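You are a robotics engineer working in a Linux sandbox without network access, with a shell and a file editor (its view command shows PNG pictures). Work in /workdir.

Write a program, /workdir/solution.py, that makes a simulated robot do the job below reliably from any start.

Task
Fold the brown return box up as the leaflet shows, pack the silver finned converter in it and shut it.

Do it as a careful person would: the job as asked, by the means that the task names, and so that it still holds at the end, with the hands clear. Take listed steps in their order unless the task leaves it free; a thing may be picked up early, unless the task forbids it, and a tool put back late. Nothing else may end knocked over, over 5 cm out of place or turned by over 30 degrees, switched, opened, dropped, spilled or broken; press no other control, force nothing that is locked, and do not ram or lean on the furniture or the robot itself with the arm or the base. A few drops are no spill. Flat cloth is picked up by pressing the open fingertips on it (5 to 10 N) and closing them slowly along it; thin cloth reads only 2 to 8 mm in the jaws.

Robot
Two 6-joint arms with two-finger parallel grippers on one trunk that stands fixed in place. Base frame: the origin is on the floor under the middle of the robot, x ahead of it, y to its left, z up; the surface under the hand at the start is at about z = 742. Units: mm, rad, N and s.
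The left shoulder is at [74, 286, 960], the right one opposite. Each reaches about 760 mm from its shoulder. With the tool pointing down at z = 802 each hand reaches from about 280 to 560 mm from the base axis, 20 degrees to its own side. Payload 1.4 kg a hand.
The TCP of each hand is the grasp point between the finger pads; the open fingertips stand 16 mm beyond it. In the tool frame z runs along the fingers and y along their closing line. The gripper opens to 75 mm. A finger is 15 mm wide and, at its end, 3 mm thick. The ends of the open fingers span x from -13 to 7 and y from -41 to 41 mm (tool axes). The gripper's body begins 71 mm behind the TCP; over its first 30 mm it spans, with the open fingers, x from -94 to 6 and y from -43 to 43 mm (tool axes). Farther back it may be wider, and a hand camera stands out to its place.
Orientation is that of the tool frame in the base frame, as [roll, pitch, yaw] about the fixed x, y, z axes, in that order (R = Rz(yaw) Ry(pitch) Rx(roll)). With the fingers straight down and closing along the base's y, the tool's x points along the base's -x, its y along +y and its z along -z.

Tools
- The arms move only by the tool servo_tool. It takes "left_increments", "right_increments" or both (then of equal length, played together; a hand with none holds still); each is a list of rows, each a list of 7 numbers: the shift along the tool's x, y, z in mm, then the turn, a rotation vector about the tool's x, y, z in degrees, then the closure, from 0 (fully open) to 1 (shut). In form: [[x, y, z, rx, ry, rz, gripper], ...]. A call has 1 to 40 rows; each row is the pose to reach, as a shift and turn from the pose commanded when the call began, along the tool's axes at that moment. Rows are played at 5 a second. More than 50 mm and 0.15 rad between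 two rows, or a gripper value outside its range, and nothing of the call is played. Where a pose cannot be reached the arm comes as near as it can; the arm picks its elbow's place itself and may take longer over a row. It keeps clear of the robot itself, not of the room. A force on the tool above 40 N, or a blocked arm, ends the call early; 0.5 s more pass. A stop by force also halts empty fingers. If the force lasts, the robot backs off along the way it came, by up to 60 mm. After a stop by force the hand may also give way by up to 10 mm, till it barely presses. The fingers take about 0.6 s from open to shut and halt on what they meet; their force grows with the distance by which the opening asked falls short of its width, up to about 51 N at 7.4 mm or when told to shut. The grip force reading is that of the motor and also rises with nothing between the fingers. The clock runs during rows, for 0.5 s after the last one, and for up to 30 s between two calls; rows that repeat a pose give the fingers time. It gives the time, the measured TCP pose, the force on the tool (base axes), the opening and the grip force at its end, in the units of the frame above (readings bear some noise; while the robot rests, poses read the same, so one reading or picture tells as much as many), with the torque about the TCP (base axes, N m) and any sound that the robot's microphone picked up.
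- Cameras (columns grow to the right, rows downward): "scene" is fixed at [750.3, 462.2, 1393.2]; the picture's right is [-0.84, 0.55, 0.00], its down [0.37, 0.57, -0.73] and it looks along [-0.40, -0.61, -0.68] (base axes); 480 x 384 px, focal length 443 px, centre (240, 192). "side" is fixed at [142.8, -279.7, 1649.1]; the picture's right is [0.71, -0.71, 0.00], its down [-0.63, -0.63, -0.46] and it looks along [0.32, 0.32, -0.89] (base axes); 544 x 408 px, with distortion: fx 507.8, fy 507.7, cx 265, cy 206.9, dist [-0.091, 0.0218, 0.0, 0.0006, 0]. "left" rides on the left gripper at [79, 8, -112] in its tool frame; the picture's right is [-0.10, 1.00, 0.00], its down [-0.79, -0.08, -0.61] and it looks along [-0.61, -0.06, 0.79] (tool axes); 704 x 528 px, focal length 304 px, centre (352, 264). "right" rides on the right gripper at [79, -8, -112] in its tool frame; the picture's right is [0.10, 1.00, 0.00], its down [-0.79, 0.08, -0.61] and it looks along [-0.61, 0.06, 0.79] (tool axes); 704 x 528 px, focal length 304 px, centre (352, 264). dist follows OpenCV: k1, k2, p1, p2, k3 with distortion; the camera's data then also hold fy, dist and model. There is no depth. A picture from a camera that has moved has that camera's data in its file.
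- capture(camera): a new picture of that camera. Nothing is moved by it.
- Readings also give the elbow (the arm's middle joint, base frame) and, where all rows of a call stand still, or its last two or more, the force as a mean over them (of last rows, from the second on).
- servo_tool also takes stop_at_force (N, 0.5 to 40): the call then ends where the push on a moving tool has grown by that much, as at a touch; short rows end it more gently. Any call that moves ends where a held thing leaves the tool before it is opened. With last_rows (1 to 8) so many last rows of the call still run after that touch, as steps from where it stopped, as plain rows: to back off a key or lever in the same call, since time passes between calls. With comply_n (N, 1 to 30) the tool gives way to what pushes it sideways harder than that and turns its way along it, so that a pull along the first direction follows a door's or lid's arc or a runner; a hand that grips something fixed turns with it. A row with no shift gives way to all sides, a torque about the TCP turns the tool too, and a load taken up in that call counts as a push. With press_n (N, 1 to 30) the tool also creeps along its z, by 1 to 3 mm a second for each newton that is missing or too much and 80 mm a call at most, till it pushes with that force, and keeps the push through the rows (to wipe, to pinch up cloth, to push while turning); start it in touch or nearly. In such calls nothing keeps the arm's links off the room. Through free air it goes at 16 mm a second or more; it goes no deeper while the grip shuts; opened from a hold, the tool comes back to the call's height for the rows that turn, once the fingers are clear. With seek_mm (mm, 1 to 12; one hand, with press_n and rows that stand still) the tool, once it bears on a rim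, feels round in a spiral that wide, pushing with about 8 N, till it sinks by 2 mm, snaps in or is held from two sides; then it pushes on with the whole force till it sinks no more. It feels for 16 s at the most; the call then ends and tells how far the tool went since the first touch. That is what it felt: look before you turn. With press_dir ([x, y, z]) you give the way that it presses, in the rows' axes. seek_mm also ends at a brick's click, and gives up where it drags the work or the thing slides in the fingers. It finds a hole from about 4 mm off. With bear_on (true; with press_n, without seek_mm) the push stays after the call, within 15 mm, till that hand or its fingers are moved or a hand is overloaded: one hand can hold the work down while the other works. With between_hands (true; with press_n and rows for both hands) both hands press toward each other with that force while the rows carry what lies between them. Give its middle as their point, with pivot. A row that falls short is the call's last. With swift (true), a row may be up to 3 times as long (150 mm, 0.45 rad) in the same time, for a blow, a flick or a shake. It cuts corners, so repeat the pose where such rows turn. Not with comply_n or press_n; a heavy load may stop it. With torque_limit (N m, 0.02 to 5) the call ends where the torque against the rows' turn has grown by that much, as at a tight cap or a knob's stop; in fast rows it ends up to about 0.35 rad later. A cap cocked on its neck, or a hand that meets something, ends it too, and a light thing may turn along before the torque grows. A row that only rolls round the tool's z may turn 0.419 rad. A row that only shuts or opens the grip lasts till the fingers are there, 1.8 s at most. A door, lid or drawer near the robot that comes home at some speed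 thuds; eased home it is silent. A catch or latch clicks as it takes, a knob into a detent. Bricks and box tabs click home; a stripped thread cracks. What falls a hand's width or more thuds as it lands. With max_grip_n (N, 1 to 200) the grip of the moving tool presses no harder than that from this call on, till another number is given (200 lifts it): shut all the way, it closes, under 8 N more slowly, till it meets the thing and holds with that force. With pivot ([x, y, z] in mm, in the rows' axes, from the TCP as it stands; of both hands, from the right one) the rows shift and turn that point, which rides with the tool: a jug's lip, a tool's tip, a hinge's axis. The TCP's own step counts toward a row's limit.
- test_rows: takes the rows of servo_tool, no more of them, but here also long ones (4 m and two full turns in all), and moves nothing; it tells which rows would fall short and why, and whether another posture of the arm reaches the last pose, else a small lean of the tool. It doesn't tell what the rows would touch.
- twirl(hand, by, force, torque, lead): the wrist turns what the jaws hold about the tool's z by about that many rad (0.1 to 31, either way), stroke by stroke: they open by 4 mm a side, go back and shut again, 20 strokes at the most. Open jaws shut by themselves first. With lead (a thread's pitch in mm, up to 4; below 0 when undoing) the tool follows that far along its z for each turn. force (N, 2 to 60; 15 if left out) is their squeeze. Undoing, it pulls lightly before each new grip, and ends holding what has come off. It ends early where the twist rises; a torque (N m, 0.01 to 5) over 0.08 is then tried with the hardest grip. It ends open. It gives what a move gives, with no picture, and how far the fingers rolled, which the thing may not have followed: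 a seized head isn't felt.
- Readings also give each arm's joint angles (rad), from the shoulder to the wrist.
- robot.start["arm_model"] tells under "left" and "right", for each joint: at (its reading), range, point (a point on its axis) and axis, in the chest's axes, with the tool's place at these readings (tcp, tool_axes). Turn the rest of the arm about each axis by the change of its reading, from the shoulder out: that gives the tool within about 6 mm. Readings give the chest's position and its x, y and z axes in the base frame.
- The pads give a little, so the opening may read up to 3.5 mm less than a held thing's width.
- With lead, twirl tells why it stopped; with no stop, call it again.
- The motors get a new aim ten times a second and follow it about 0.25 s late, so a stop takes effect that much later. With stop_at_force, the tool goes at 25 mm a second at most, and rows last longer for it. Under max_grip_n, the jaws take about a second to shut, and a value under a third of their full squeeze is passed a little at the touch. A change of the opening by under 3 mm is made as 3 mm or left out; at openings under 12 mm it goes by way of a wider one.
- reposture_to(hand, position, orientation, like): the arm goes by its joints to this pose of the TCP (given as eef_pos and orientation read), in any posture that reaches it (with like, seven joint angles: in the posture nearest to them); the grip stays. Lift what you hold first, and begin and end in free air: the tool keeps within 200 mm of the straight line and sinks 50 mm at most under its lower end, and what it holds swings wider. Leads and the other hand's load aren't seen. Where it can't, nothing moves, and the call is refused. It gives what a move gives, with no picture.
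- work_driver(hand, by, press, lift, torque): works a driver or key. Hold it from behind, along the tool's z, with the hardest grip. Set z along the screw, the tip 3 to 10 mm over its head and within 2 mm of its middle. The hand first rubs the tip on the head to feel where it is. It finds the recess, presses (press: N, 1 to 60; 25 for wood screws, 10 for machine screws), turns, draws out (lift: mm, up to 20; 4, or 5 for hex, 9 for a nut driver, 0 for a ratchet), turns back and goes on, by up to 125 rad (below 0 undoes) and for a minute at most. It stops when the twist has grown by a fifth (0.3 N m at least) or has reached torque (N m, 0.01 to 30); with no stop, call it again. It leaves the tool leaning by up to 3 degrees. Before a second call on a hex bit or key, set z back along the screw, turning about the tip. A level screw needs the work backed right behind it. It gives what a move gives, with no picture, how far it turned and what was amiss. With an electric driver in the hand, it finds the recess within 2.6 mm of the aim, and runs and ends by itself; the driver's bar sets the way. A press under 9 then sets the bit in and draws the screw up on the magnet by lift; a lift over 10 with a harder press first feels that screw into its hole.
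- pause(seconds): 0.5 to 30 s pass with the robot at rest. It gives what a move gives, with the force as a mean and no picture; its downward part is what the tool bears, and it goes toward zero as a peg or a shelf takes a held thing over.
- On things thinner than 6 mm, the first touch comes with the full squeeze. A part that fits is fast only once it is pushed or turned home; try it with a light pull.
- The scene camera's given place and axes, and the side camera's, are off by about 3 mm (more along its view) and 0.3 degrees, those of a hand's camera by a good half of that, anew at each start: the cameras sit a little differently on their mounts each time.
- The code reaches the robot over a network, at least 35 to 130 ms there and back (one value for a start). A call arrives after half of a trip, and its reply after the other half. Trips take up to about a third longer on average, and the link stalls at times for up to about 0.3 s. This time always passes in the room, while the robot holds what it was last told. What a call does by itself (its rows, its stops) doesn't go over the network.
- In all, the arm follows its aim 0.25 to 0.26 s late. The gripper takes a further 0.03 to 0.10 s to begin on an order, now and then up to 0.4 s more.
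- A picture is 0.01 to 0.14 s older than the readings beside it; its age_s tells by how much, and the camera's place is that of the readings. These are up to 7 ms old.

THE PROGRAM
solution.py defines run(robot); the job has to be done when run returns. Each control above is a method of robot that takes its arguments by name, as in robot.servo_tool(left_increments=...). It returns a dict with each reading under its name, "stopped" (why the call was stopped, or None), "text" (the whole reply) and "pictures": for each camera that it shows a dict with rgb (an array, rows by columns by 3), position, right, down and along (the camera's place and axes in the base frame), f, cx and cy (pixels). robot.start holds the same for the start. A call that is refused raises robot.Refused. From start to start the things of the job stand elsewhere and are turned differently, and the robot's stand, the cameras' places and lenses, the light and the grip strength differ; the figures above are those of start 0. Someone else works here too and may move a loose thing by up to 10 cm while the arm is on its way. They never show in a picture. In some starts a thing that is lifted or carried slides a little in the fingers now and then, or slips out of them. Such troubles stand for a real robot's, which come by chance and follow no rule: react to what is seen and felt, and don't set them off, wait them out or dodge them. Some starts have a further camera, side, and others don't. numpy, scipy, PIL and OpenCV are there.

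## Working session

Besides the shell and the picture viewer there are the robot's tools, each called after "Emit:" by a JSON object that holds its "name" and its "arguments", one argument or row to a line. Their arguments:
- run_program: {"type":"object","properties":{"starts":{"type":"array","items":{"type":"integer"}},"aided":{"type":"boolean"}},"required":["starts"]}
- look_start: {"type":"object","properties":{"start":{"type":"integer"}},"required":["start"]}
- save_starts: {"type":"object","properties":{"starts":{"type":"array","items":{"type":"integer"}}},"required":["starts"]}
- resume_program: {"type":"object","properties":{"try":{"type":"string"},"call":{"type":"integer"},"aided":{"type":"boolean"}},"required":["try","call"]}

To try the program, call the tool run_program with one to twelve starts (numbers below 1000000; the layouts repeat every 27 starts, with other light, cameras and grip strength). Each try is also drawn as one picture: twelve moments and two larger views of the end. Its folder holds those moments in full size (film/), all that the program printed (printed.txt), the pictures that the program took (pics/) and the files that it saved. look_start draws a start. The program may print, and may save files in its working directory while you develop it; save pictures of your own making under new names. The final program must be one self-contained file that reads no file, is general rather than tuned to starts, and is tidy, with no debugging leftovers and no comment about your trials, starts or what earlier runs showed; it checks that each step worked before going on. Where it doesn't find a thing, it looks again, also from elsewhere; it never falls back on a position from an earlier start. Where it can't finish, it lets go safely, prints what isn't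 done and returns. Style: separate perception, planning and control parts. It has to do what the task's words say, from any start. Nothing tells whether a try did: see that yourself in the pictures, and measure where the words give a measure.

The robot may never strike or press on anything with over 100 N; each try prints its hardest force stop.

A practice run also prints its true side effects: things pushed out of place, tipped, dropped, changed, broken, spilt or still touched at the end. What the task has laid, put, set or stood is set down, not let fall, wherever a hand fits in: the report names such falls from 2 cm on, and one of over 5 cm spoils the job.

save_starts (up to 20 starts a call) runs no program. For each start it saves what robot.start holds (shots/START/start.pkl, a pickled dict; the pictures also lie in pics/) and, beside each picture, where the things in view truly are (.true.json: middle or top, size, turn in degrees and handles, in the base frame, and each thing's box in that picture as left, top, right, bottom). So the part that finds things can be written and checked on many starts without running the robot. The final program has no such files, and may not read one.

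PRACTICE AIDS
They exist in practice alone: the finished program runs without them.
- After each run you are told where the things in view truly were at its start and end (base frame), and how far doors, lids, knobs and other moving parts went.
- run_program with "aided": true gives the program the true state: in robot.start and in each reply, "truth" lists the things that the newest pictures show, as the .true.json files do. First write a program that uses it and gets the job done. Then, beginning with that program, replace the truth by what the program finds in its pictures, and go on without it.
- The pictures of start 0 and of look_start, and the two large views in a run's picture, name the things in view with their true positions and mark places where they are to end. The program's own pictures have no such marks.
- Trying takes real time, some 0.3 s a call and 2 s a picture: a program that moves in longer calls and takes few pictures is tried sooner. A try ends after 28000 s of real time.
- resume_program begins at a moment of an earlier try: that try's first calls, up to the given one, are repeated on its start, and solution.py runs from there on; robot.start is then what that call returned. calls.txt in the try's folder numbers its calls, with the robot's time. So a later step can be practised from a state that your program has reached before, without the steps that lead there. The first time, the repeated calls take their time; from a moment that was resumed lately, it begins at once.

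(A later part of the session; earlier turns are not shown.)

```bash
cd /workdir; sed -n 130,225p src/2_models.py; cat dev/wrap.py
```

```text
SIDE = [(45.7, 81.5), (45.7, 119.5), (-45.7, 119.5), (-45.7, 81.5)]
FRONT_EAR = [(-45.7, 84.5), (-45.7, 117.5), (-74, 117.5), (-94, 107.5), (-94, 84.5)]
BACK_EAR = [(91.5, 84.5), (91.5, 107.5), (71.3, 117.5), (45.7, 117.5), (45.7, 84.5)]
WING = [(168.7, 77), (157.3, 107), (127, 107), (113.9, 100.6), (104.7, 94.3), (98.6, 88.3), (95.2, 83.3), (93.5, 77)]
SLOT = [(-39.7, 26.6), (-44, 26.6), (-44, 62.6), (-39.7, 62.6)]
# name: the panel it hangs on, a point on the crease, the crease's axis (folding inward is positive), outline
PANELS = {
    "base": (None, None, None, mirrored([(49, 81.5), (-49, 81.5)])),
    "left side": ("base", (0, 81.5), (1, 0), SIDE),
    "right side": ("base", (0, -81.5), (-1, 0), flipped(SIDE)),
    "left front ear": ("left side", (-45.7, 0), (0, 1), FRONT_EAR),
    "right front ear": ("right side", (-45.7, 0), (0, 1), flipped(FRONT_EAR)),
    "left back ear": ("left side", (45.7, 0), (0, -1), BACK_EAR),
    "right back ear": ("right side", (45.7, 0), (0, -1), flipped(BACK_EAR)),
    "front wall": ("base", (-49, 0), (0, 1), mirrored([(-49, 81.5), (-54, 83), (-87, 83)])),
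    "wall top": ("front wall", (-87, 0), (0, 1), mirrored([(-87, 78.5), (-94, 78.5)])),
    "inner wall": ("wall top", (-94, 0), (0, 1),
                   mirrored([(-94, 78.5), (-129, 75.6), (-129, 62), (-132, 60), (-132, 29), (-129, 27)])),
    "back wall": ("base", (49, 0), (0, -1), mirrored([(87, 81.5), (49, 81.5)])),
    "lid": ("back wall", (87, 0), (0, -1),
            mirrored([(175.5, 78), (168.7, 78), (168.7, 77), (93.5, 77), (93.5, 78), (87, 78)])),
    "left wing": ("lid", (0, 77), (1, 0), WING),
    "right wing": ("lid", (0, -77), (-1, 0), flipped(WING)),
    "flap": ("lid", (175, 0), (0, -1), mirrored([(205, 60.5), (175, 72.5)])),
}
OUTLINES = {name: np.array(panel[3], np.float32) for name, panel in PANELS.items()}


def at_height(points, z):
    return np.c_[points, np.full(len(points), z)]


@dataclass(frozen=True)
class Box:
    """Where the box lies, as (x, y, yaw), and how far each panel is folded on its crease."""

    place: np.ndarray
    angles: dict = field(default_factory=lambda: dict.fromkeys(PANELS, 0.0))

    @property
    def frame(self):
        return on_table(self.place)

    def at(self, place):
        return replace(self, place=np.array(place, float))

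    def folded(self, angles):
        return replace(self, angles={**self.angles, **angles})

    def panels(self):
        """For each panel, the pose that takes its points in the flat blank to where they are now."""
        frames = {"base": self.frame}
        for name, (parent, point, axis, _) in list(PANELS.items())[1:]:
            R, hinge = rodrigues((*axis, 0), self.angles[name] * DEG), np.array([*point, CARD / 2])
            frames[name] = frames[parent] @ pose(R, hinge - R @ hinge)
        return frames


def inside(outline, point):
    return cv2.pointPolygonTest(np.float32(outline), (float(point[0]), float(point[1])), False) >= 0


def blank_edges(spacing=3.0):
    """Points along the free edges of the flat blank, and the directions that lead off the card there."""
    points, normals = [], []
    for outline in [*OUTLINES.values(), np.array(SLOT), np.array(flipped(SLOT))]:
        for a, b in zip(outline, np.roll(outline, -1, 0)):
            length = norm(b - a)
            along = (b - a) / length
            normal = np.array([along[1], -along[0]])
            for point in a + np.arange(2, length - 1.5, spacing)[:, None] * along:
                beyond = [point + 1.5 * normal, point + 3.5 * normal]
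                in_slot = inside(SLOT, np.r_[beyond[0][0], abs(beyond[0][1])])
                if in_slot or not any(inside(other, p) for other in OUTLINES.values() for p in beyond):
                    points.append(point)
                    normals.append(normal)
    return np.array(points), at_height(normals, 0)


def panel_points(spacing=12):
    """Points spread evenly over each panel."""
    grid = np.mgrid[-126:205:spacing, -114:120:spacing].reshape(2, -1).T
    return {name: at_height(grid[[inside(outline, p) for p in grid]], CARD / 2) for name, outline in OUTLINES.items()}


def carried_area(name):
    """The area of a panel and of all that hangs on it."""
    return cv2.contourArea(OUTLINES[name]) + sum(carried_area(child) for child, panel in PANELS.items() if panel[0] == name)


CARRIED_AREA = {name: carried_area(name) for name in PANELS}
EDGE_POINTS, EDGE_NORMALS = blank_edges()
PANEL_POINTS = panel_points()


# ---- development wrapper: logs estimates against the truth, saves states and views
import pickle, time, os
FROM = None
LAST = None
SHORT = {n: ''.join(w[0] for w in n.split()) for n in PANELS}; SHORT.update(flap='fl', lid='lid')
class Logged:
    def __init__(s, robot):
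        s.robot, s.start, s.Refused, s.calls, s.truth, s.fresh, s.log, s.t = robot, robot.start, robot.Refused, 0, {}, {}, [], 0
        s.note(robot.start)
    def note(s, r):
        s.t = r.get('time_s', s.t)
        if 'truth' in r:
            s.fresh = {t['name'].replace('brown return box', '').replace('lid wing', 'wing').replace('lid flap', 'flap').strip() or 'box': t for t in r['truth']}
            s.truth.update(s.fresh)
    def __getattr__(s, name):
        if name.startswith('__'): raise AttributeError(name)
        def call(**k):
            try: r = getattr(s.robot, name)(**k)
            except s.robot.Refused: s.calls += 1; raise
            s.calls += 1; s.note(r)
            if r.get('stopped'): print('   STOP call', s.calls, r['stopped'][:110])
            if name != 'capture':
                extra = [l for l in r['text'].splitlines() if l.startswith('heard') or 'reach' in l]
                if extra: print('   call', s.calls, extra[0][:130])
                s.log.append(dict(call=s.calls, name=name, text=r['text'], truth=s.fresh, hand=next((h for h in HANDS if h + '_increments' in k), None)))
            return r
        return call
def true_place(t):
    pairs = [((0, 0), t['box']['centre'][:2])] if 'box' in t else []
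    pairs += [(p, t[k]['pivot'][:2]) for k, p in (('left side', (0, 81.5)), ('right side', (0, -81.5)), ('front wall', (-49, 0)), ('back wall', (49, 0))) if k in t]
    if len(pairs) < 2: return None
    a, b = (np.array([complex(*p[i]) for p in pairs]) for i in (0, 1))
    w = np.angle(((b - b.mean()) * (a - a.mean()).conj()).sum()); c = b.mean() - a.mean() * np.exp(1j * w)
    return np.array([c.real, c.imag, w / DEG])
def r1(v): return np.round(np.array(v, float), 1).tolist()
class DevRig(Rig):
    def view(s, hand):
        picture = s.robot.capture(camera=hand)["pictures"][hand]; model = s.arms[hand].model
        joints = model.chain.solve(camera_pose(picture) @ inv(model.mount), s.arms[hand].joints)[0]
        v = View(picture, hand, joints, model.camera(joints)); v.raw = dict(picture={k: (np.uint8(x) if k == 'rgb' else x) for k, x in picture.items()}, hand=hand, joints=joints, call=s.robot.calls, truth=dict(s.robot.fresh))
        s.seen.append(v); return v
    def play(s, hand, path, grip=None):
        try: Rig.play(s, hand, path, grip)
        finally:
            a = s.arms[hand]; R = s.robot; B = inv(s.job.box.frame)
            if R.log: R.log[-1]['dev'] = 'aim %s is %s open %.1f' % (*('(%d %d %d)' % tuple(np.round(apply(B, p))) for p in (a.aim.point, apply(a.tips(), a.aim.contact))), a.opening)
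class DevJob(Job):
    def __init__(s, robot):
        Job.__init__(s, robot); s.rig.__class__ = DevRig; s.rig.seen = []; s.rig.job = s; s.looks = []
    def keep(s, kind, views, **more):
        s.looks.append(dict(kind=kind, views=[dict(v.raw, camera=v.camera) for v in views], truth=dict(s.rig.robot.truth), watched=s.watched, holds=list(s.holds), **more))
    def look(s):
        before = s.box; R = s.rig.robot; n = len(s.rig.seen)
        try: views = Job.look(s)
        except Trouble: s.keep('lost', s.rig.seen[n:], before=(before.place, before.angles)); raise
        t = {**views[0].raw['truth'], **R.fresh}; p = true_place(t)
        line = '  look %d (call %d) %s misfit %.2f' % (len(s.looks), R.calls, r1(s.box.place), misfit(views, s.box))
        if p is not None: line += ' err %s' % r1(s.box.place - p)
        print(line, ' '.join('%s %.0f/%s' % (SHORT[k], s.box.angles[k], '%.0f' % t[k]['now'] if k in t else '?') for k in PANELS if k in s.watched or (k in t and abs(t[k].get('now', 0) - s.box.angles[k]) > 9)), '(%d views)' % (len(s.rig.seen) - n) * (len(s.rig.seen) - n > len(views)))
        s.keep('look', views, before=(before.place, before.angles), after=(s.box.place, s.box.angles)); s.rig.seen.clear()
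        return views
    def calibrate(s):
        try: Job.calibrate(s)
        finally: s.keep('calibrate', s.rig.seen, after=(s.box.place, s.box.angles)); s.rig.seen.clear()
        print('  strip', r1(list(vars(s.strip).values())), {h: r1(m.errors[:6] / DEG) + r1((m.mount @ m.tips_in_camera)[:3, 3]) for h, m in s.models.items()})
_find, _calibrate = find_converter, calibrate
def calibrate(models, sightings, place):
    out = _calibrate(models, sightings, place); print('  sightings', len(sightings), 'misses', r1(np.percentile(out[2], (50, 90, 100)))); return out
def find_converter(views, strip, centre, distance, floor=TABLE):
    score, place = max(converter_match(view, strip, centre, distance, floor) for view in views); t = JOB.rig.robot.truth.get('silver finned converter')
    print('  converter %d' % len(JOB.looks), r1(place), 'score %.2f' % score, 'true', t and (t['centre'], t['yaw'], t.get('tilt')))
    JOB.keep('converter', views, args=(centre, distance, floor), strip=vars(strip)); JOB.rig.seen.clear(); return np.array(place) if score > CONVERTER_SCORE else None
def state(job):
    arms = {h: dict({k: v for k, v in vars(a).items() if k not in ('model', 'aim')}, aim=vars(a.aim), errors=a.model.errors, tips=a.model.tips_in_camera) for h, a in job.arms.items()}
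    return dict(start={k: v for k, v in job.rig.robot.start.items() if k != 'pictures'}, calls=job.rig.robot.calls, truth=job.rig.robot.truth, arms=arms, box=(job.box.place, job.box.angles), strip=job.strip and vars(job.strip),
                holds={h: f.__name__ for h, f in job.holds.items()}, converter=job.converter, creased=set(job.creased_wings), packed=job.packed)
def restore(job, S):
    for h, a in job.arms.items():
        d = dict(S['arms'][h]); a.model.errors, a.model.tips_in_camera = d.pop('errors'), d.pop('tips'); a.aim = Aim(**d.pop('aim')); vars(a).update(d)
    job.rig.robot.calls, job.rig.robot.truth = S['calls'], S['truth']; job.box = Box(*S['box']); job.strip = Strip(**S['strip']); job.sites = choose_sites(job.strip)
    job.holds = {h: globals()[f] for h, f in S['holds'].items()}; job.converter, job.creased_wings, job.packed = S['converter'], S['creased'], S['packed']
def run(robot):
    global JOB
    R = Logged(robot); first = 0
    if FROM:
        first = int(FROM[1]) + 1; S = pickle.load(open('/workdir/runs/%s/state_%s.pkl' % FROM, 'rb')); R.start = S['start']
    JOB = job = DevJob(R)
    if FROM: restore(job, S)
    steps = list(job.steps())
    try:
        for k, step in enumerate(steps):
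            if k < first: continue
            ok = job.achieve(step); print('== %d %s: %s, attempts %d, call %d, t %.0f' % (k, step.goal, 'ok' if ok else 'FAILED', job.attempt, R.calls, R.t), flush=True)
            if not ok: job.let_go(); return
            if k == LAST: pickle.dump(state(job), open('state_%d.pkl' % k, 'wb')); return
            pickle.dump(state(job), open('state_%d.pkl' % k, 'wb'))
    finally:
        for look in job.looks:
            for v in look['views']:
                if not isinstance(v['picture']['rgb'], bytes): v['picture']['rgb'] = cv2.imencode('.png', v['picture']['rgb'])[1].tobytes()
        pickle.dump(job.looks, open('looks.pkl', 'wb'))
        with open('trace.txt', 'w') as f:
            for e in R.log:
                t = e['truth']; p = true_place(t); force = [re.search(r'%s_force: (.*)' % h, e['text']) for h in (e['hand'], OTHER.get(e['hand']))]
                f.write('%d %s %s F%s | %s %s\n' % (e['call'], str(e['hand'])[0], e.get('dev', ''), ' o'.join(x[1].replace(',', '') for x in force if x), p is not None and r1(p) or '', ' '.join('%s%.0f' % (SHORT[k], t[k]['now']) for k in PANELS if k in t and abs(t[k].get('now', 0)) > 2)))
```

```bash
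cd /workdir; ls runs | tail -12; ls runs/068_start27 | head -50; awk '$1>=282 && $1<=315' runs/068_start27/trace.txt | cut -c1-220 | head -60
```

```text
064_start1
065_start1
066_start1
067_start12
067_start4
067_start6
068_start27
068_start28
068_start33
068_start39
068_start52
068_start53
calls.txt
film
film.png
looks.pkl
pics
printed.txt
solution.py
state_0.pkl
state_1.pkl
state_10.pkl
state_11.pkl
state_2.pkl
state_3.pkl
state_4.pkl
state_5.pkl
state_6.pkl
state_7.pkl
state_8.pkl
state_9.pkl
trace.txt
282 r aim (-110 12 100) is (-110 14 95) open 33.7 F[0.0 0.8 -1.6] o[0.1 1.7 26.3] | [366.8, 64.0, 87.8] ls81 rs83 lfe85 rfe85 lbe-40 rbe-67 fw52 wt30 iw13 bw2
283 r aim (-165 33 165) is (-165 34 162) open 0.0 F[-0.2 0.0 -1.7] o[0.3 0.9 26.3] | [366.8, 64.0, 87.8] ls81 rs83 lfe85 rfe85 lbe-40 rbe-67 fw52 wt30 iw13 bw2
285 r aim (-109 12 98) is (-109 11 101) open 41.8 F[0.5 0.4 0.5] o[0.9 0.8 26.1] | [366.8, 64.0, 87.8] ls81 rs83 lfe85 rfe85 lbe-40 rbe-67 fw52 wt30 iw13 bw2
286 r aim (-44 12 64) is (-45 12 65) open 41.8 F[-1.7 -2.1 1.5] o[0.2 1.0 27.3] | [366.8, 64.0, 87.8] ls81 rs83 lfe87 rfe87 lbe-40 rbe-67 fw77 wt35 iw13 bw2
287 r aim (-29 12 59) is (-31 12 60) open 41.8 F[-2.6 -2.3 2.7] o[1.5 0.6 26.5] | [366.8, 64.0, 87.8] ls81 rs83 lfe89 rfe89 lbe-40 rbe-67 fw86 wt42 iw16 bw2
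288 r aim (-22 12 53) is (-23 11 53) open 42.2 F[1.7 0.8 2.7] o[0.6 -0.2 25.3] | [366.8, 64.0, 87.8] ls81 rs83 lfe97 rfe95 lbe-40 rbe-67 fw91 wt50 iw20 bw2
289 r aim (-18 12 46) is (-21 10 43) open 42.2 F[-5.3 -2.3 7.2] o[0.3 0.7 25.4] | [366.8, 64.0, 87.8] ls82 rs84 lfe100 rfe97 lbe-40 rbe-67 fw91 wt61 iw29 bw2
290 r aim (-15 14 48) is (-20 11 44) open 42.2 F[3.3 1.0 4.6] o[0.3 0.6 26.1] | [366.8, 64.0, 87.8] ls82 rs84 lfe101 rfe100 lbe-40 rbe-67 fw91 wt62 iw29 bw2
291 r aim (-12 15 42) is (-20 11 42) open 39.2 F[-1.1 -0.8 7.0] o[0.5 0.2 26.3] | [366.8, 64.0, 87.8] ls83 rs83 lfe101 rfe101 lbe-40 rbe-67 fw92 wt63 iw31 bw2
292 r aim (-9 16 39) is (-20 11 41) open 39.2 F[-2.2 -2.9 8.7] o[1.4 1.1 26.4] | [366.8, 64.0, 87.8] ls83 rs83 lfe101 rfe100 lbe-40 rbe-67 fw92 wt63 iw35 bw2
293 r aim (-8 17 29) is (-26 12 31) open 36.6 F[-2.2 -1.8 8.0] o[0.4 0.5 26.2] | [366.8, 64.0, 87.8] ls84 rs84 lfe95 rfe95 lbe-40 rbe-67 fw91 wt59 iw67 bw2
294 r aim (-3 17 29) is (-27 15 17) open 36.6 F[-0.6 -0.2 4.4] o[0.2 1.0 27.0] | [366.8, 64.0, 87.8] ls86 rs86 lfe91 rfe91 lbe-40 rbe-67 fw89 wt69 iw78 bw2
295 r aim (-52 12 8) is (-52 16 3) open 30.3 F[-2.8 -3.0 1.9] o[0.3 1.1 26.7] | [366.8, 64.0, 87.8] ls85 rs85 lfe89 rfe89 lbe-40 rbe-67 fw87 wt59 iw83 bw2
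296 r aim (-51 12 9) is (-53 15 4) open 15.2 F[-0.2 -1.1 -1.8] o[1.7 0.2 26.0] | [366.8, 64.0, 87.8] ls86 rs86 lfe90 rfe90 lbe-40 rbe-67 fw90 wt54 iw115 bw3
297 r aim (-46 12 20) is (-45 16 16) open 15.2 F[0.1 -0.3 -4.0] o[0.5 -0.3 27.4] | [366.8, 64.0, 87.8] ls87 rs87 lfe90 rfe90 lbe-40 rbe-67 fw90 wt56 iw113 bw5 lid2
298 r aim (-46 12 18) is (-48 15 13) open 8.9 F[-2.5 -0.2 -0.4] o[0.7 0.2 26.2] | [366.8, 64.0, 87.8] ls87 rs87 lfe90 rfe90 lbe-40 rbe-67 fw91 wt59 iw120 bw3
299 r aim (-46 12 5) is (-49 15 10) open 8.9 F[-0.4 -0.9 27.9] o[0.5 0.6 26.6] | [366.6, 64.0, 88.0] ls87 rs87 lfe90 rfe90 lbe-40 rbe-67 fw91 wt61 iw118 bw2
300 r aim (-46 12 5) is (-47 15 10) open 8.9 F[-5.1 -4.7 3.9] o[0.7 2.1 26.5] | [366.6, 64.0, 88.0] ls87 rs87 lfe90 rfe90 lbe-40 rbe-67 fw91 wt62 iw118 bw2
301 r aim (-46 12 20) is (-46 15 17) open 15.2 F[0.1 0.2 -3.4] o[0.2 0.5 26.4] | [366.8, 64.0, 87.8] ls87 rs86 lfe89 rfe89 lbe-40 rbe-67 fw89 wt55 iw111 bw4
302 r aim (-46 12 18) is (-48 15 16) open 8.5 F[-0.5 -0.4 -2.1] o[0.0 -0.4 26.0] | [366.6, 64.0, 88.0] ls87 rs87 lfe90 rfe90 lbe-40 rbe-67 fw91 wt58 iw121 bw2
303 r aim (-46 12 5) is (-50 16 14) open 8.5 F[-1.0 -0.2 30.5] o[0.9 0.7 25.6] | [366.6, 64.0, 88.0] ls87 rs87 lfe90 rfe90 lbe-40 rbe-67 fw91 wt60 iw119 bw2
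304 r aim (-46 12 5) is (-48 14 15) open 8.5 F[-2.9 -2.4 4.8] o[-0.1 1.0 26.4] | [366.6, 64.0, 88.0] ls87 rs87 lfe90 rfe90 lbe-40 rbe-67 fw91 wt60 iw119 bw2
305 r aim (-46 12 20) is (-46 15 17) open 13.3 F[-0.1 0.6 -3.8] o[-0.5 1.1 27.6] | [366.8, 64.0, 87.8] ls87 rs87 lfe90 rfe90 lbe-40 rbe-67 fw90 wt56 iw114 bw3
306 r aim (-46 12 18) is (-48 14 16) open 8.9 F[-1.9 -1.4 0.4] o[1.1 0.8 25.9] | [366.6, 64.0, 88.0] ls87 rs87 lfe90 rfe90 lbe-40 rbe-67 fw91 wt59 iw120 bw2
307 r aim (-46 12 5) is (-48 12 4) open 8.9 F[-1.2 -0.3 27.0] o[0.8 0.6 25.2] | [366.6, 64.0, 88.0] ls87 rs87 lfe90 rfe90 lbe-40 rbe-67 fw90 wt63 iw117 bw2
308 r aim (-46 12 5) is (-48 13 4) open 8.9 F[-0.4 -0.6 -0.3] o[0.6 1.5 27.5] | [366.6, 64.0, 88.0] ls87 rs87 lfe90 rfe90 lbe-40 rbe-67 fw90 wt62 iw117 bw2
309 r aim (-46 12 10) is (-43 12 7) open 20.4 F[0.4 0.8 0.6] o[-0.4 0.6 26.0] | [366.8, 64.0, 87.8] ls86 rs86 lfe89 rfe89 lbe-40 rbe-67 fw89 wt54 iw107 bw2
310 r aim (-46 12 80) is (-48 14 76) open 26.6 F[-0.5 -0.9 -0.5] o[0.0 1.4 27.1] | [366.8, 64.4, 88.1] ls81 rs83 lfe85 rfe85 lbe-40 rbe-67 fw53 wt36 iw71 bw3
311 r aim (-165 34 165) is (-165 34 163) open 0.0 F[2.5 1.4 0.6] o[0.4 -0.3 26.9] | [366.8, 64.4, 88.1] ls81 rs83 lfe85 rfe85 lbe-40 rbe-67 fw53 wt36 iw71 bw3
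313 r aim (-83 12 96) is (-85 10 98) open 42.2 F[-0.2 -0.6 1.5] o[1.0 0.9 27.2] | [366.8, 64.4, 88.1] ls81 rs83 lfe85 rfe85 lbe-40 rbe-67 fw53 wt36 iw71 bw3
314 r aim (-18 12 50) is (-27 12 55) open 42.2 F[-1.7 -5.0 4.6] o[1.0 0.4 26.5] | [366.8, 64.4, 88.1] ls81 rs83 lfe85 rfe85 lbe-40 rbe-67 fw66 wt36 iw71 bw2
315 r aim (-18 12 46) is (-41 13 21) open 42.2 F[1.0 -0.5 2.3] o[0.6 1.3 25.9] | [366.8, 64.4, 88.1] ls81 rs83 lfe85 rfe85 lbe-40 rbe-67 fw34 wt38 iw77 bw2
```

```bash
cd /workdir; awk '$1>=337 && $1<=366' runs/068_start28/trace.txt | cut -c1-200 | sed 's/lbe[-0-9]* rbe[-0-9]*//; s/| \[.*\]//' | head -40; echo; ls runs | grep -E '^04[3-6]'; tail -40 runs/045_start1/printed.txt | cut -c1-250
```

```text
338 r aim (-109 12 98) is (-109 13 100) open 41.6 F[0.5 0.0 -0.6] o[-0.5 -0.9 26.9]  ls81 rs84 lfe85 rfe85  fw53 wt34 iw3
339 r aim (-44 12 64) is (-44 13 63) open 41.4 F[-1.3 -2.1 1.1] o[-1.2 0.0 27.2]  ls81 rs84 lfe87 rfe88  fw81 wt39 iw4
340 r aim (-29 12 59) is (-30 13 58) open 41.6 F[-1.7 -3.3 1.4] o[-0.8 -0.4 26.5]  ls81 rs84 lfe96 rfe94  fw91 wt47 iw6
341 r aim (-22 12 53) is (-26 13 52) open 41.6 F[-1.9 -4.2 4.7] o[-0.4 -0.1 26.7]  ls82 rs84 lfe100 rfe97  fw91 wt58 iw9
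342 r aim (-19 11 54) is (-25 13 51) open 41.6 F[-0.9 -4.3 3.5] o[-0.2 -0.2 26.7]  ls82 rs83 lfe100 rfe99  fw91 wt60 iw9
343 r aim (-13 11 48) is (-23 13 45) open 41.6 F[-2.5 -5.8 7.7] o[-1.3 -0.1 26.8]  ls83 rs84 lfe102 rfe101  fw92 wt68 iw16
344 r aim (-8 10 49) is (-23 13 44) open 41.6 F[-0.3 -5.2 7.9] o[-1.2 0.2 27.4]  ls84 rs84 lfe102 rfe102  fw92 wt69 iw17
345 r aim (-3 10 43) is (-24 13 42) open 41.6 F[-1.7 -5.5 10.4] o[-0.1 -0.1 27.0]  ls84 rs84 lfe102 rfe101  fw92 wt68 iw23
346 r aim (3 9 40) is (-24 13 41) open 41.4 F[-1.3 -6.7 11.4] o[-0.3 -0.4 26.5]  ls84 rs84 lfe102 rfe101  fw91 wt68 iw28
347 r aim (7 9 30) is (-19 15 9) open 35.8 F[-1.1 -1.4 2.5] o[-0.3 -0.1 26.8]  ls86 rs86 lfe89 rfe89  fw85 wt68 iw63
348 r aim (7 6 47) is (-20 15 12) open 36.5 F[-2.6 0.3 -2.9] o[-0.9 -0.8 28.1]  ls86 rs86 lfe89 rfe89  fw84 wt66 iw62
349 r aim (-39 16 4) is (-39 16 4) open 29.0 F[-0.5 0.4 0.4] o[1.6 -0.1 0.1]  ls86 rs86 lfe89 rfe89  fw86 wt52 iw92
350 l aim (31 12 5) is (36 12 4) open 0.0 F[-0.4 1.4 28.6] o[0.0 -1.1 -0.5]  ls86 rs86 lfe89 rfe89  fw86 wt52 iw92
351 r aim (-52 12 8) is (-54 16 4) open 29.0 F[1.6 1.0 3.0] o[-2.5 0.0 29.2]  ls86 rs86 lfe89 rfe89  fw86 wt52 iw92
352 r aim (-47 15 4) is (-47 15 4) open 12.8 F[-0.3 0.3 0.0] o[0.8 -0.4 -0.8]  ls87 rs87 lfe90 rfe90  fw90 wt60 iw114
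353 l aim (31 12 5) is (36 14 3) open 0.0 F[-0.6 0.1 30.7] o[-0.1 0.4 0.1]  ls87 rs87 lfe90 rfe90  fw90 wt60 iw114
354 r aim (-51 12 9) is (-55 14 4) open 12.8 F[1.6 1.2 -3.3] o[-1.3 1.1 30.0]  ls87 rs87 lfe90 rfe90  fw90 wt60 iw114
355 r aim (-46 12 20) is (-47 13 18) open 13.9 F[0.9 0.3 -3.6] o[-1.0 1.1 29.9]  ls87 rs87 lfe90 rfe90  fw89 wt57 iw112 bw2
356 r aim (-46 12 18) is (-48 14 17) open 8.3 F[-1.3 -2.4 0.0] o[0.3 1.8 29.5]  ls87 rs87 lfe90 rfe90  fw91 wt60 iw120
357 r aim (-46 12 5) is (-50 17 14) open 8.3 F[-1.4 -2.2 29.9] o[-1.0 0.9 29.6]  ls87 rs87 lfe90 rfe90  fw91 wt60 iw119
358 r aim (-46 12 5) is (-47 14 17) open 8.3 F[0.2 -0.4 5.9] o[-0.7 0.7 30.4]  ls87 rs87 lfe90 rfe90  fw91 wt60 iw119
359 r aim (-46 12 20) is (-47 13 18) open 13.1 F[-0.4 -0.4 -4.1] o[-0.1 1.2 30.7]  ls87 rs87 lfe90 rfe90  fw90 wt57 iw113
360 r aim (-46 12 18) is (-48 13 18) open 8.3 F[0.0 -0.7 0.3] o[-0.9 0.8 29.6]  ls87 rs87 lfe90 rfe90  fw91 wt59 iw120
361 r aim (-46 12 5) is (-50 16 14) open 8.3 F[-1.8 -2.0 31.1] o[-1.4 0.8 29.4]  ls87 rs87 lfe90 rfe90  fw91 wt60 iw120
362 r aim (-46 12 5) is (-48 13 18) open 8.3 F[-1.8 -2.8 4.2] o[-0.6 1.0 30.6]  ls87 rs87 lfe90 rfe90  fw91 wt60 iw119
363 r aim (-46 12 20) is (-46 12 19) open 13.1 F[2.8 3.6 -4.7] o[-1.1 -0.5 29.9]  ls87 rs87 lfe90 rfe90  fw90 wt56 iw113
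364 r aim (-46 12 18) is (-48 12 19) open 8.6 F[1.3 0.5 0.6] o[-0.7 0.6 30.1]  ls87 rs87 lfe90 rfe90  fw91 wt59 iw120
365 r aim (-46 12 5) is (-49 13 4) open 8.8 F[1.2 0.5 25.6] o[-0.2 0.2 29.7]  ls87 rs87 lfe90 rfe90  fw90 wt65 iw115
366 r aim (-46 12 5) is (-48 12 4) open 8.8 F[2.7 0.9 -2.0] o[-1.0 1.2 30.4]  ls87 rs87 lfe90 rfe90  fw90 wt64 iw115

043_start1
044_start1
045_start1
046_start1
lift 13.2 r -43.3 12.7 13.5 F -0.6 -0.3 4.2 |ls=87 rs=87 lfe=90 rfe=90 lbe=-53 rbe=-63 fw=89 bw=2 wt=72 iw=100| 384 62 91 0
grip 16 9.8 r -44.7 11.9 13.8 F -0.5 -0.0 1.7 |wt=70 iw=109| 
  NOTE heard: click, click
push 8.7 r -44.3 11.2 4.3 F -0.1 0.0 -15.8 |ls=88 rs=88 wt=83 iw=98| 
off r -48.1 13.1 65.0 F 0.2 -0.0 1.7 |iw=97| 
== click call 109 t=267
```

```bash
cd /workdir; cat runs/044_start1/printed.txt | cut -c1-200 | tail -30; grep -n "def click" -A32 runs/044_start1/solution.py | cut -c1-220; tail -60 runs/043_start1/printed.txt | cut -c1-160 | head -50
```

```text
up r -45.4 12.5 64.8 F 1.7 0.0 -1.7 |ls=82 rs=83 lfe=87 rfe=87 lbe=-53 rbe=-63 fw=76 bw=1 wt=39 iw=2| 384 62 91 0
roll 68 k1 o42 r -29.3 12.4 59.4 F 2.3 -0.2 -3.5 |lfe=89 rfe=89 fw=86 wt=49 iw=4| 
roll 76 k0 o42 r -22.1 12.7 54.3 F 1.6 -0.0 -4.3 |lfe=96 rfe=96 fw=91 wt=56 iw=6| 
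roll 90 k0 o43 r -18.6 12.2 45.3 F 0.2 0.2 -6.8 |ls=85 rs=85 lfe=100 rfe=99 wt=71 iw=12| 
roll 104 k1 o40 r -19.4 10.6 40.2 F 0.1 -0.0 -10.7 |ls=87 rs=87 lfe=101 rfe=101 wt=80 iw=14| 
roll 120 k1 o37 r -25.7 12.3 18.9 F -2.0 0.3 -7.9 |ls=90 rs=90 lfe=90 rfe=90 fw=88 wt=98 iw=46| 
down r -48.9 13.2 2.4 F -1.0 -0.5 -2.9 |wt=97 iw=50| 
squeeze 15.1 r -49.0 12.9 4.0 F -0.6 -0.4 2.2 |ls=87 rs=87 wt=73 iw=97| 
== roll call 104 t=257
grip 8 14.8 r -42.3 13.0 6.3 F -0.9 -0.4 5.7 |bw=3| 384 62 91 1
push 14.8 r -42.1 11.7 4.6 F -0.7 -0.1 -7.3 || 384 62 91 0
grip 16 9.0 r -45.2 12.7 4.7 F -0.5 -0.1 6.5 |fw=90 wt=70 iw=110| 384 62 91 1
push 9.0 r -44.7 11.9 4.4 F -0.3 0.0 -14.9 |bw=2 wt=77 iw=104| 384 62 91 0
grip 9.2 r -44.9 12.3 4.8 F -0.3 -0.1 1.2 || 384 62 91 1
over l -43.5 59.6 48.4 F -2.6 -0.8 -1.7 |iw=103| 384 61 91 0
press l -41.7 59.6 40.1 F -2.1 -0.4 -4.2 |bw=0 wt=78| 385 61 91 1
press l -41.3 58.4 39.7 F -2.1 -0.1 -10.4 || 385 60 91 1
  NOTE heard: click, click
press l -40.8 59.0 39.3 F -2.1 -0.0 -16.1 |wt=81 iw=100| 
press l -38.8 61.5 35.5 F -2.0 0.4 -24.1 || 
off l 20.2 58.4 78.1 F 1.1 0.8 0.7 |wt=82 iw=99| 
off r -60.5 13.2 64.1 F 0.1 -0.1 1.9 |iw=98 l=1| 385 60 91 0
== click call 120 t=283
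724:def click(g):
725-    h = 'right'
726-    def at(z, fz, tilt=0): return pad(g, -45.5, z, tilt, 0, 0, fz, V)
727-    for n in (8, 16):
728-        g.move(h, at(12, 4), 2, 5, options=dict(max_grip_n=n)); g.show(h, 'grip %d %.1f' % (n, g.last[h + '_opening']), g.B)
729-        g.move(h, at(5, -n), 2, 2); g.show(h, 'push %.1f' % g.last[h + '_opening'], g.B)
730-    g.move(h, at(8, 0), 2, 2, options=dict(max_grip_n=8)); g.show(h, 'grip %.1f' % g.last[h + '_opening'], g.B); g.snap(h)
731-    A = lambda u, z, f=0: spot(g.B, (u, 60, z), tool(190, 46, 155), 0, (0, 0, -f))
732-    g.move('left', ease(g, 'left') + [pad(g, 50, 60, -44, 0, 0, 0, 30, 0), A(20, 80), A(-45, 60), A(-45, 47)], 15, 1); g.show('left', 'over', g.B); g.snap('left')
733-    for f in (4, 10, 16, 24):
734-        g.move('left', A(-45, 42, f), 2, 1); g.show('left', 'press', g.B)
735-    g.move('left', ease(g, 'left') + [A(-45, 60), A(20, 80)]); g.show('left', 'off', g.B)
736-    g.move(h, [pad(g, -56, 10, 0, 20, v=V)] * 3 + [pad(g, -60, 70, 0, 28, v=V)], 8, 2, options=dict(max_grip_n=200)); g.show(h, 'off', g.B); g.snap(h); g.snap('left')
737-STAGES = [drag, left_side, right_side, ears, turn, front_up, bend, roll, click]
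738-FAKE = False
739-def run(robot):
740-    stages = list(STAGES)
741-    if FROM:
742-        S = pickle.load(open('/workdir/runs/%s/state_%s.pkl' % FROM, 'rb'))
743-        g = Rig(robot, S['start']); g.calls = S['calls']; g.truth = S['truth']
744-        for h in HANDS: g.model[h].x, g.model[h].tip_in_camera = S['model'][h]
745-        g.cmd, g.qc, g.qd = S['cmd'], S['qc'], S['qd']; g.now = {h: Aim(**a) for h, a in S['now'].items()}
746-        g.B = S['B']; stages = stages[[f.__name__ for f in stages].index(FROM[1]) + 1:]
747-    else:
748-        g = Rig(robot); c = CAL[START]; g.B = box_pose(c['box'])
749-        for h in HANDS: g.model[h].x, g.model[h].tip_in_camera = map(np.array, c[h])
750-    try:
751-        for f in stages:
752-            f(g); print('==', f.__name__, 'call', g.calls, 't=%.0f' % g.last['time_s'])
753-            pickle.dump(dict(start=g.start, calls=g.calls, truth=g.truth, B=g.B, model={h: (m.x, m.tip_in_camera) for h, m in g.model.items()}, **g.state()), open('state_%s.pkl' % f.__name__, 'wb'))
754-    finally:
755-        g.save()
up r -45.4 12.8 64.9 F 1.7 0.0 -1.6 |ls=82 rs=83 lfe=87 rfe=87 lbe=-53 rbe=-63 fw=76 bw=1 wt=39 iw=2| 384 62 91 0
roll 68 k0 o42 r -29.6 12.6 60.6 F 2.0 -0.1 -3.0 |lfe=89 rfe=89 fw=86 wt=47 iw=3| 
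roll 76 k0 o43 r -22.9 12.6 53.9 F 1.9 -0.2 -4.5 |lfe=95 rfe=95 fw=90 wt=57 iw=6| 
roll 90 k0 o43 r -18.6 12.2 45.4 F 0.1 0.1 -6.5 |ls=84 rs=85 lfe=100 rfe=99 fw=91 wt=70 iw=12| 
roll 104 k1 o40 r -17.6 12.3 40.2 F -0.1 -0.1 -10.6 |ls=87 rs=87 lfe=101 rfe=101 wt=80 iw=14| 
roll 120 k1 o37 r -24.4 12.6 20.7 F -2.6 0.3 -8.1 |ls=91 rs=91 lfe=94 rfe=94 wt=99 iw=40| 
down k1 o29 r -49.6 14.0 5.8 F -0.3 -0.2 0.2 |lfe=90 rfe=90 fw=90 iw=50| 
  slipped
down k1 o26 r -50.7 13.0 9.0 F -0.2 -0.3 2.0 |lfe=89 rfe=89 fw=88 bw=2 wt=97 iw=55 l=2| 384 62 91 2
  slipped
down k1 o24 r -51.2 11.7 9.7 F 0.1 -0.3 1.0 |iw=60| 384 62 91 3
squeeze 21.3 r -48.9 12.1 5.9 F -0.3 -0.2 -2.4 |ls=89 rs=89 bw=1 wt=90 iw=70| 384 62 91 0
  slipped
squeeze 14.3 r -49.8 11.3 4.4 F -0.5 -0.0 -0.9 |ls=87 rs=87 wt=73 iw=99| 385 63 91 0
squeeze 8.4 r -43.8 11.7 3.8 F -0.6 -0.1 -1.0 |fw=90 wt=71 iw=109| 385 64 90 0
off r -60.8 13.2 65.2 F 0.1 -0.3 0.9 |ls=78 rs=78 lfe=84 rfe=84 fw=53 bw=0 wt=54 iw=56 l=1| 382 53 90 1
== roll call 117 t=269
```

```bash
cd /workdir; sed -n 678,723p runs/044_start1/solution.py | cut -c1-240; grep -n "def insist" -A16 runs/044_start1/solution.py | cut -c1-200; grep -E "^(27[0-9]|28[01]) " runs/068_start27/trace.txt | cut -c1-200 | sed 's/lbe[-0-9]* rbe[-0-9]*//; s/| \[.*\]//; s/ o\[[^]]*\]//'
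```

```text
def props(g):
    press(g, 'right', -105, 0, 15, 0, 44, 50)
    for s in (1, -1): swing(g, 'left', s, 1, -130, 88)
    g.move('left', park(g, 1)); unhold(g, -1); g.snap('left'); g.snap('right')
def holder(g, force=27, u=34, v=12):
    at = lambda z, f=0: pad(g, u, z, -44, 0, 0, -f, v, 0)
    g.move('left', [at(70), at(16)], hold=1)
    g.move('left', [at(5), at(5, force / 2), at(5, force)], 5, 1); g.show('left', 'hold', g.B); locate(g)
V = 12
def front_up(g):
    holder(g); h = 'right'; N = 12
    at = lambda u, z, fu=0, fz=0: pad(g, u, z, 6, 40, fu, fz, V)
    g.move(h, [at(-139, 70), at(-138, 14)], hold=1)
    g.move(h, at(-136, 1, 0, -3), 5, 1)
    g.move(h, [at(-129, 0, 2, -3), at(-128, 0, 0.4 * N, -3), at(-127, 0, 0.7 * N, -4), at(-127, 0, N, -4)], 3, 1); g.show(h, 'push', g.B)
    def arc(t):
        p = apply(chain(0.4 * t, 0.6 * t)['inner wall'], (-129, 0, 0)); z = p[2]
        return at(p[0] + 2, z, np.interp(z, [15, 50], [N, 5]), np.interp(z, [0, 10, 30, 50], [1, 2, 1.5, 1.5]))
    g.move(h, [arc(t) for t in np.arange(0, 24.1, 2)], 5, 1); g.show(h, 'lift', g.B)
    g.move(h, [arc(t) for t in np.arange(26, 60.1, 3)], 5, 1); g.show(h, 'lift', g.B)
    g.move(h, [at(-95, 54, 3.5, 1), at(-60, 62, 3, 0)], 5, 1); g.show(h, 'lift', g.B)
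    g.move(h, [at(-95, 52), at(-125, 52), at(-155, 45)], 8); g.show(h, 'rest', g.B); g.snap(h)
def on_chain(g, w, b, tilt, opening, f, rho=25, pull=0):
    wt = np.interp(b, [0, 20, 70, 150, 180], [0, 10, 58, 72, 90])
    F = panel_frames({'front wall': w, 'wall top': wt, 'inner wall': b - wt})['inner wall']; p = apply(F, (-94 - rho, 0, 0)); n = F[:3, 2] * f + F[:3, 0] * pull; c, s_ = cs(tilt)
    back = np.interp(w + b, [120, 200], [3, 0])
    return pad(g, p[0] - back * c, p[2] - back * s_, tilt, opening, n[0], n[2], V, 1)
def bend(g):
    h = 'right'; at = lambda *a, **k: on_chain(g, *a, **k)
    tip = lambda u, z, fu=0, fz=0: pad(g, u, z, 32, 34, fu, fz, V, 1)
    g.move(h, [tip(-150, 45), tip(-135, 30), tip(-118, 32), tip(-106, 38, 2, 1), tip(-94, 48, 2.5, 1)], 8, 1); g.show(h, 'seat', g.B)
    g.move(h, [at(w, 10, 32, 34, 2.6) for w in range(62, 87, 6)], 6, 1); g.show(h, 'up', g.B)
    for b, tilt, opening, f in ((15, 32, 34, 4), (35, 32, 36, 5.5), (55, 32, 38, 6), (72, 30, 39, 7), (85, 30, 39, 8)):
        g.follow(h, [at(92, b, tilt, opening, f)], 2, 2, tag='roll %d' % b, B=g.B)
    g.bias[h] *= 0
    g.move(h, [at(90, 60, 32, 40, 2), at(75, 45, 32, 40, 0), tip(-60, 68), tip(-95, 66)], 8, 1); g.show(h, 'rest', g.B); g.snap(h)
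def roll(g):
    h = 'right'; at = lambda *a, **k: on_chain(g, *a, rho=28, **k)
    g.move(h, [at(w, b, 32, 42, f) for w, b, f in ((40, 40, 0), (46, 44, 0), (58, 52, 1), (70, 60, 2))], 6, 1); g.show(h, 'up', g.B)
    for w, b, tilt, opening, f in ((80, 68, 32, 42, 3), (85, 76, 32, 42, 4), (87, 90, 28, 42, 7), (88, 104, 20, 40, 8), (88, 120, 10, 36, 8)):
        g.follow(h, [at(w, b, tilt, opening, f)], 2, 2, tag='roll %d' % b, B=g.B)
        if b == 104: g.snap(h)
        if not FAKE and not 70 < angle(g, 'front wall', 90) < 112: return
    g.bias[h] *= 0
    g.move(h, [pad(g, -51.5, 8, 0, 29, 0, -5, V)], 4, 1); g.show(h, 'down', g.B)
    g.move(h, [pad(g, -51, 7, 0, 20, 0, -2, V), pad(g, -51, 9, 0, 14, 0, 1, V)], 1, 1); g.show(h, 'squeeze %.1f' % g.last[h + '_opening'], g.B)
484:    def insist(s, h, aim, axes=None, tries=3, within=1.2):
485-        """Bring the tool point to the aim against whatever resists, along the given axes."""
486-        extra = np.zeros(3); P = np.eye(3) if axes is None else np.array(axes).T @ np.array(axes)
487-        for _ in range(tries):
488-            e = P @ (aim.point() - s.point(h))
489-            if np.linalg.norm(e) < within: return True
490-            extra += e
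491-            s.move(h, Aim(shift(extra) @ aim.T, aim.opening, aim.F, aim.at), 3, 1)
492-        return np.linalg.norm(P @ (aim.point() - s.point(h))) < 2 * within
493-    def follow(s, h, aims, within=1.5, tries=3, gain=0.8, limit=35, step=4, turn=0.07, tag=None, B=None):
494-        """Take the tool point through the aims one by one; what it falls short by is added to the command and kept."""
495-        for aim in aims:
496-            for k in range(tries):
497-                s.move(h, Aim(shift(s.bias[h]) @ aim.T, aim.opening, aim.F, aim.at), step, 0, turn=turn)
498-                e = aim.point() - s.point(h)
499-                if np.linalg.norm(e) < within: break
500-                s.bias[h] = s.bias[h] + gain * e; s.bias[h] *= min(1, limit / np.linalg.norm(s.bias[h]))
270 r aim (-160 12 100) is (-160 13 96) open 40.3 F[-1.8 -1.2 -0.8]  ls80 rs83 lfe85 rfe85  fw37 bw2
271 r aim (-165 33 165) is (-164 30 163) open 0.0 F[2.4 0.6 0.2]  ls80 rs83 lfe85 rfe85  fw37 bw2
273 r aim (-155 12 90) is (-155 11 93) open 14.8 F[0.4 0.4 0.6]  ls80 rs83 lfe85 rfe85  fw37 bw2
274 r aim (-94 12 48) is (-86 11 55) open 33.7 F[3.0 -2.0 -0.2]  ls80 rs83 lfe85 rfe85  fw59 wt2 bw2
275 r aim (-53 12 70) is (-52 13 71) open 33.7 F[-1.2 -2.7 0.0]  ls80 rs83 lfe89 rfe89  fw88 wt4 iw3 bw2
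276 r aim (-43 12 69) is (-43 13 70) open 33.7 F[-1.2 -3.7 -0.3]  ls80 rs83 lfe93 rfe95  fw91 wt10 iw8 bw2
277 r aim (-33 12 65) is (-34 13 67) open 36.3 F[-2.5 -4.5 2.6]  ls80 rs83 lfe104 rfe114  fw92 wt21 iw12 bw2
278 r aim (-24 12 58) is (-25 12 59) open 36.6 F[-4.8 -5.8 5.4]  ls80 rs83 lfe104 rfe116  fw93 wt42 iw12 bw2
279 r aim (-19 12 51) is (-21 11 51) open 40.0 F[1.1 -0.1 5.6]  ls80 rs83 lfe104 rfe112  fw92 wt59 iw13 bw2
280 r aim (-17 12 45) is (-20 11 48) open 40.0 F[2.5 0.3 7.8]  ls81 rs83 lfe103 rfe112  fw92 wt59 iw20 bw2
281 r aim (-15 13 43) is (-20 12 44) open 40.0 F[0.2 -1.3 8.1]  ls81 rs83 lfe103 rfe110  fw92 wt58 iw31 bw2
```

```bash
cd /workdir; cat dev/fake2.py | cut -c1-220; cat dev/load.py; grep -n "^def tool" -A4 runs/044_start1/solution.py
```

```text
"""Dry run of the job's motions with perfect arms and no pictures: reach and clearance."""
import sys; sys.path.insert(0,'/workdir/dev')
from load import *
G=load(); globals().update(G)
exec(open('/workdir/dev/clear.py').read().split('def arm_points')[0])
def arm_points(m,q):
    _,P,_=m.chain.frames(q+m.errors[:6]); seg=lambda a,b:[a+(b-a)*t for t in np.linspace(0,1,8)]
    return np.array(seg(P[2],P[3])+seg(P[3],P[4])+seg(P[4],P[5]))
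def scenery_gap(P,stand):
    L=P-[*stand,740]
    boxes=[((305,525,0),(420,660,78)),((150,-112,0),(270,-8,26)),((45,-115,0),(115,-45,27)),((140,-323,0),(270,-140,108))]
    return min(((450+.55*L[:,2]-L[:,0])*.87).min(),min(np.linalg.norm(np.maximum(np.maximum(np.array(lo)-L,L-hi),0),axis=1).min() for lo,hi in boxes))
def box_gap(P,box):
    best=1e9
    for name,F in box.panels().items():
        L=apply(inv(F),P); poly=OUTLINES[name]; lo,hi=np.r_[poly.min(0),0],np.r_[poly.max(0),3]
        best=min(best,np.linalg.norm(np.maximum(np.maximum(lo-L,L-hi),0),axis=1).min())
    return best
class Robot:
    class Refused(Exception): pass
    def __init__(s,n): s.start=start(n)
class FakeRig(Rig):
    hopping=False
    def hop(s,hand,aim):
        s.hopping=True; Rig.hop(s,hand,aim); s.hopping=False
    def play(s,hand,path,grip=None):
        arm=s.arms[hand]; rows=arm.rows(path); s.rows+=len(rows); o=s.arms[OTHER[hand]]; s.calls+=1
        Ho=apply(o.model.tips(o.planned),hand_points(o.aim.opening)); Ao=arm_points(o.model,o.planned); to,ta=cKDTree(Ho),cKDTree(Ao)
        w=dict(hands=1e9,shelf=1e9,table=1e9,joint=1e9,scenery=1e9,box=1e9,conv=1e9)
        for aim,q,c in rows[::-1][::2]:
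            L=hand_points(aim.opening); H=apply(arm.model.tips(q),L); A=arm_points(arm.model,q)
            w['table']=min(w['table'],H[L[:,2]<-30,2].min()-740); w['shelf']=min(w['shelf'],np.hypot(np.maximum(H[:,0]-165,0),np.maximum(H[:,2]-855,0)).min())
            w['scenery']=min(w['scenery'],scenery_gap(H,s.stand)); ch=arm.model.chain; w['joint']=min(w['joint'],np.degrees(np.minimum(c-ch.low,ch.high-c).min()))
            w['hands']=min(w['hands'],to.query(H)[0].min(),to.query(A)[0].min()-40,ta.query(H)[0].min()-40,ta.query(A)[0].min()-70)
            if s.hopping: w['box']=min(w['box'],box_gap(H,s.job.box))
            if 'converter' not in s.goal and s.job.converter is not None and not s.job.packed:
                Lc=np.abs(apply(inv(on_table(s.job.converter)),H)-(0,0,12)); w['conv']=min(w['conv'],norm(np.maximum(Lc-(58,25,12),0),axis=1).min())
        bad={k:round(v) for k,v in w.items() if v<dict(hands=12,shelf=12,table=6,joint=0,scenery=10,box=12,conv=10)[k]}
        short=max(norm(pose_gap(a.pose,arm.model.tips(q))*POSE_WEIGHTS) for a,q,c in rows)
        if short>4: bad['short']=-round(short)
        for k,v in bad.items(): s.bad[k]=min(s.bad.get(k,(1e9,)),(v,hand[0]+('hop' if s.hopping else 'run'),np.round(apply(inv(s.job.box.frame),rows[-1][0].point)).astype(int).tolist()))
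        arm.reached(rows[-1]); arm.joints=arm.commanded=arm.planned
        thick=49.6 if 'converter' in s.goal else 6 if 'crease' in s.goal and hand=='left' else 8.7 if s.job.holds.get(hand) is on_front_wall else 0 if hand in s.job.holds else 2
        arm.opening=max(arm.aim.opening,thick); s.clicks=2
        if 'converter' in s.goal and arm.aim.force[2]==-3: s.job.true_converter=np.r_[arm.aim.point[:2],wrap(place_of(arm.aim.pose)[2],180)]
    def view(s,hand): return None
class FakeJob(Job):
    def look(s): s.views_from(s.box.place,*LOOKOUTS[0])
    def calibrate(s):
        s.views_from(WORK_CENTRE,130,200,WIDE_OPEN); s.box=Box(s.true_box); s.views_from(s.box.place,*LOOKOUTS[0],WIDE_OPEN)
        for hand in HANDS:
            s.rig.hop(OTHER[hand],aside(OTHER[hand],s.box.place)); aims=calibration_aims(s.models[hand],hand,s.box)
            if len(aims)<20: print('   only',len(aims),'views')
            for aim in aims: s.rig.hop(hand,aim)
            s.rig.hop(hand,perch(hand,s.box.place))
        s.views_from(s.box.place,*LOOKOUTS[0],WIDE_OPEN); e,y=s.rig.stand; s.strip=Strip(e,e+450,y,y+435); s.sites=choose_sites(s.strip)
        for h,a in s.arms.items(): a.recalibrate(ERR[h],None)
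G['find_converter']=lambda *a: job.true_converter
for n in map(int,sys.argv[1:]):
    rng=np.random.default_rng(n); ERR={h:np.r_[rng.normal(0,2*DEG,6)*float(os.environ.get('E',0)),np.zeros(20)] for h in HANDS}
    job=FakeJob(Robot(n)); rig=job.rig; rig.__class__=FakeRig; rig.job,rig.stand,rig.rows,rig.calls=job,STANDS[str(n%27)],0,0
    p=POSES[n%27]; job.true_box=np.array([p[0],p[1],np.degrees(p[2])]); c=truth(n)['silver finned converter']; job.true_converter=np.array([*c['centre'][:2],wrap(c['yaw'],180)])
    print('start',n,rig.stand)
    for step in job.steps():
        rig.goal=step.goal; rig.bad={}; ok=job.achieve(step)
        if rig.bad: print('   !!',step.goal[:28],rig.bad)
        if not ok or job.attempt>2: print('  ',step.goal,ok,'attempts',job.attempt,{k:round(job.box.angles[k]) for k in step.panels})
        if not ok: break
import glob,json,pickle,os,numpy as np
def load(parts='123456'):
    G={}
    exec(compile(''.join(open(f).read() for f in sorted(glob.glob('/workdir/src/[0-9]_*.py')) if os.path.basename(f)[0] in parts),'solution','exec'),G)
    return G
def start(n): return pickle.load(open(f'/workdir/shots/{n}/start.pkl','rb'))
def truth(n):
    T={}
    for f in sorted(glob.glob(f'/workdir/shots/{n}/pics/*.true.json')):
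        t=json.load(open(f))
        for e in (t if isinstance(t,list) else t['things']): T[e['name']]=e
    return T
STANDS=json.load(open('/workdir/dev/stands.json'))
POSES=json.load(open('/workdir/dev/trueposes.json'))
118:def tool(az, tilt, roll=0.):
119-    return rz(az) @ ry(-tilt) @ rz(roll) @ DOWN
120-
121-def path_ok(b, h, path, margin=0.05, q=None):
122-    q = b.q[h] if q is None else q
```

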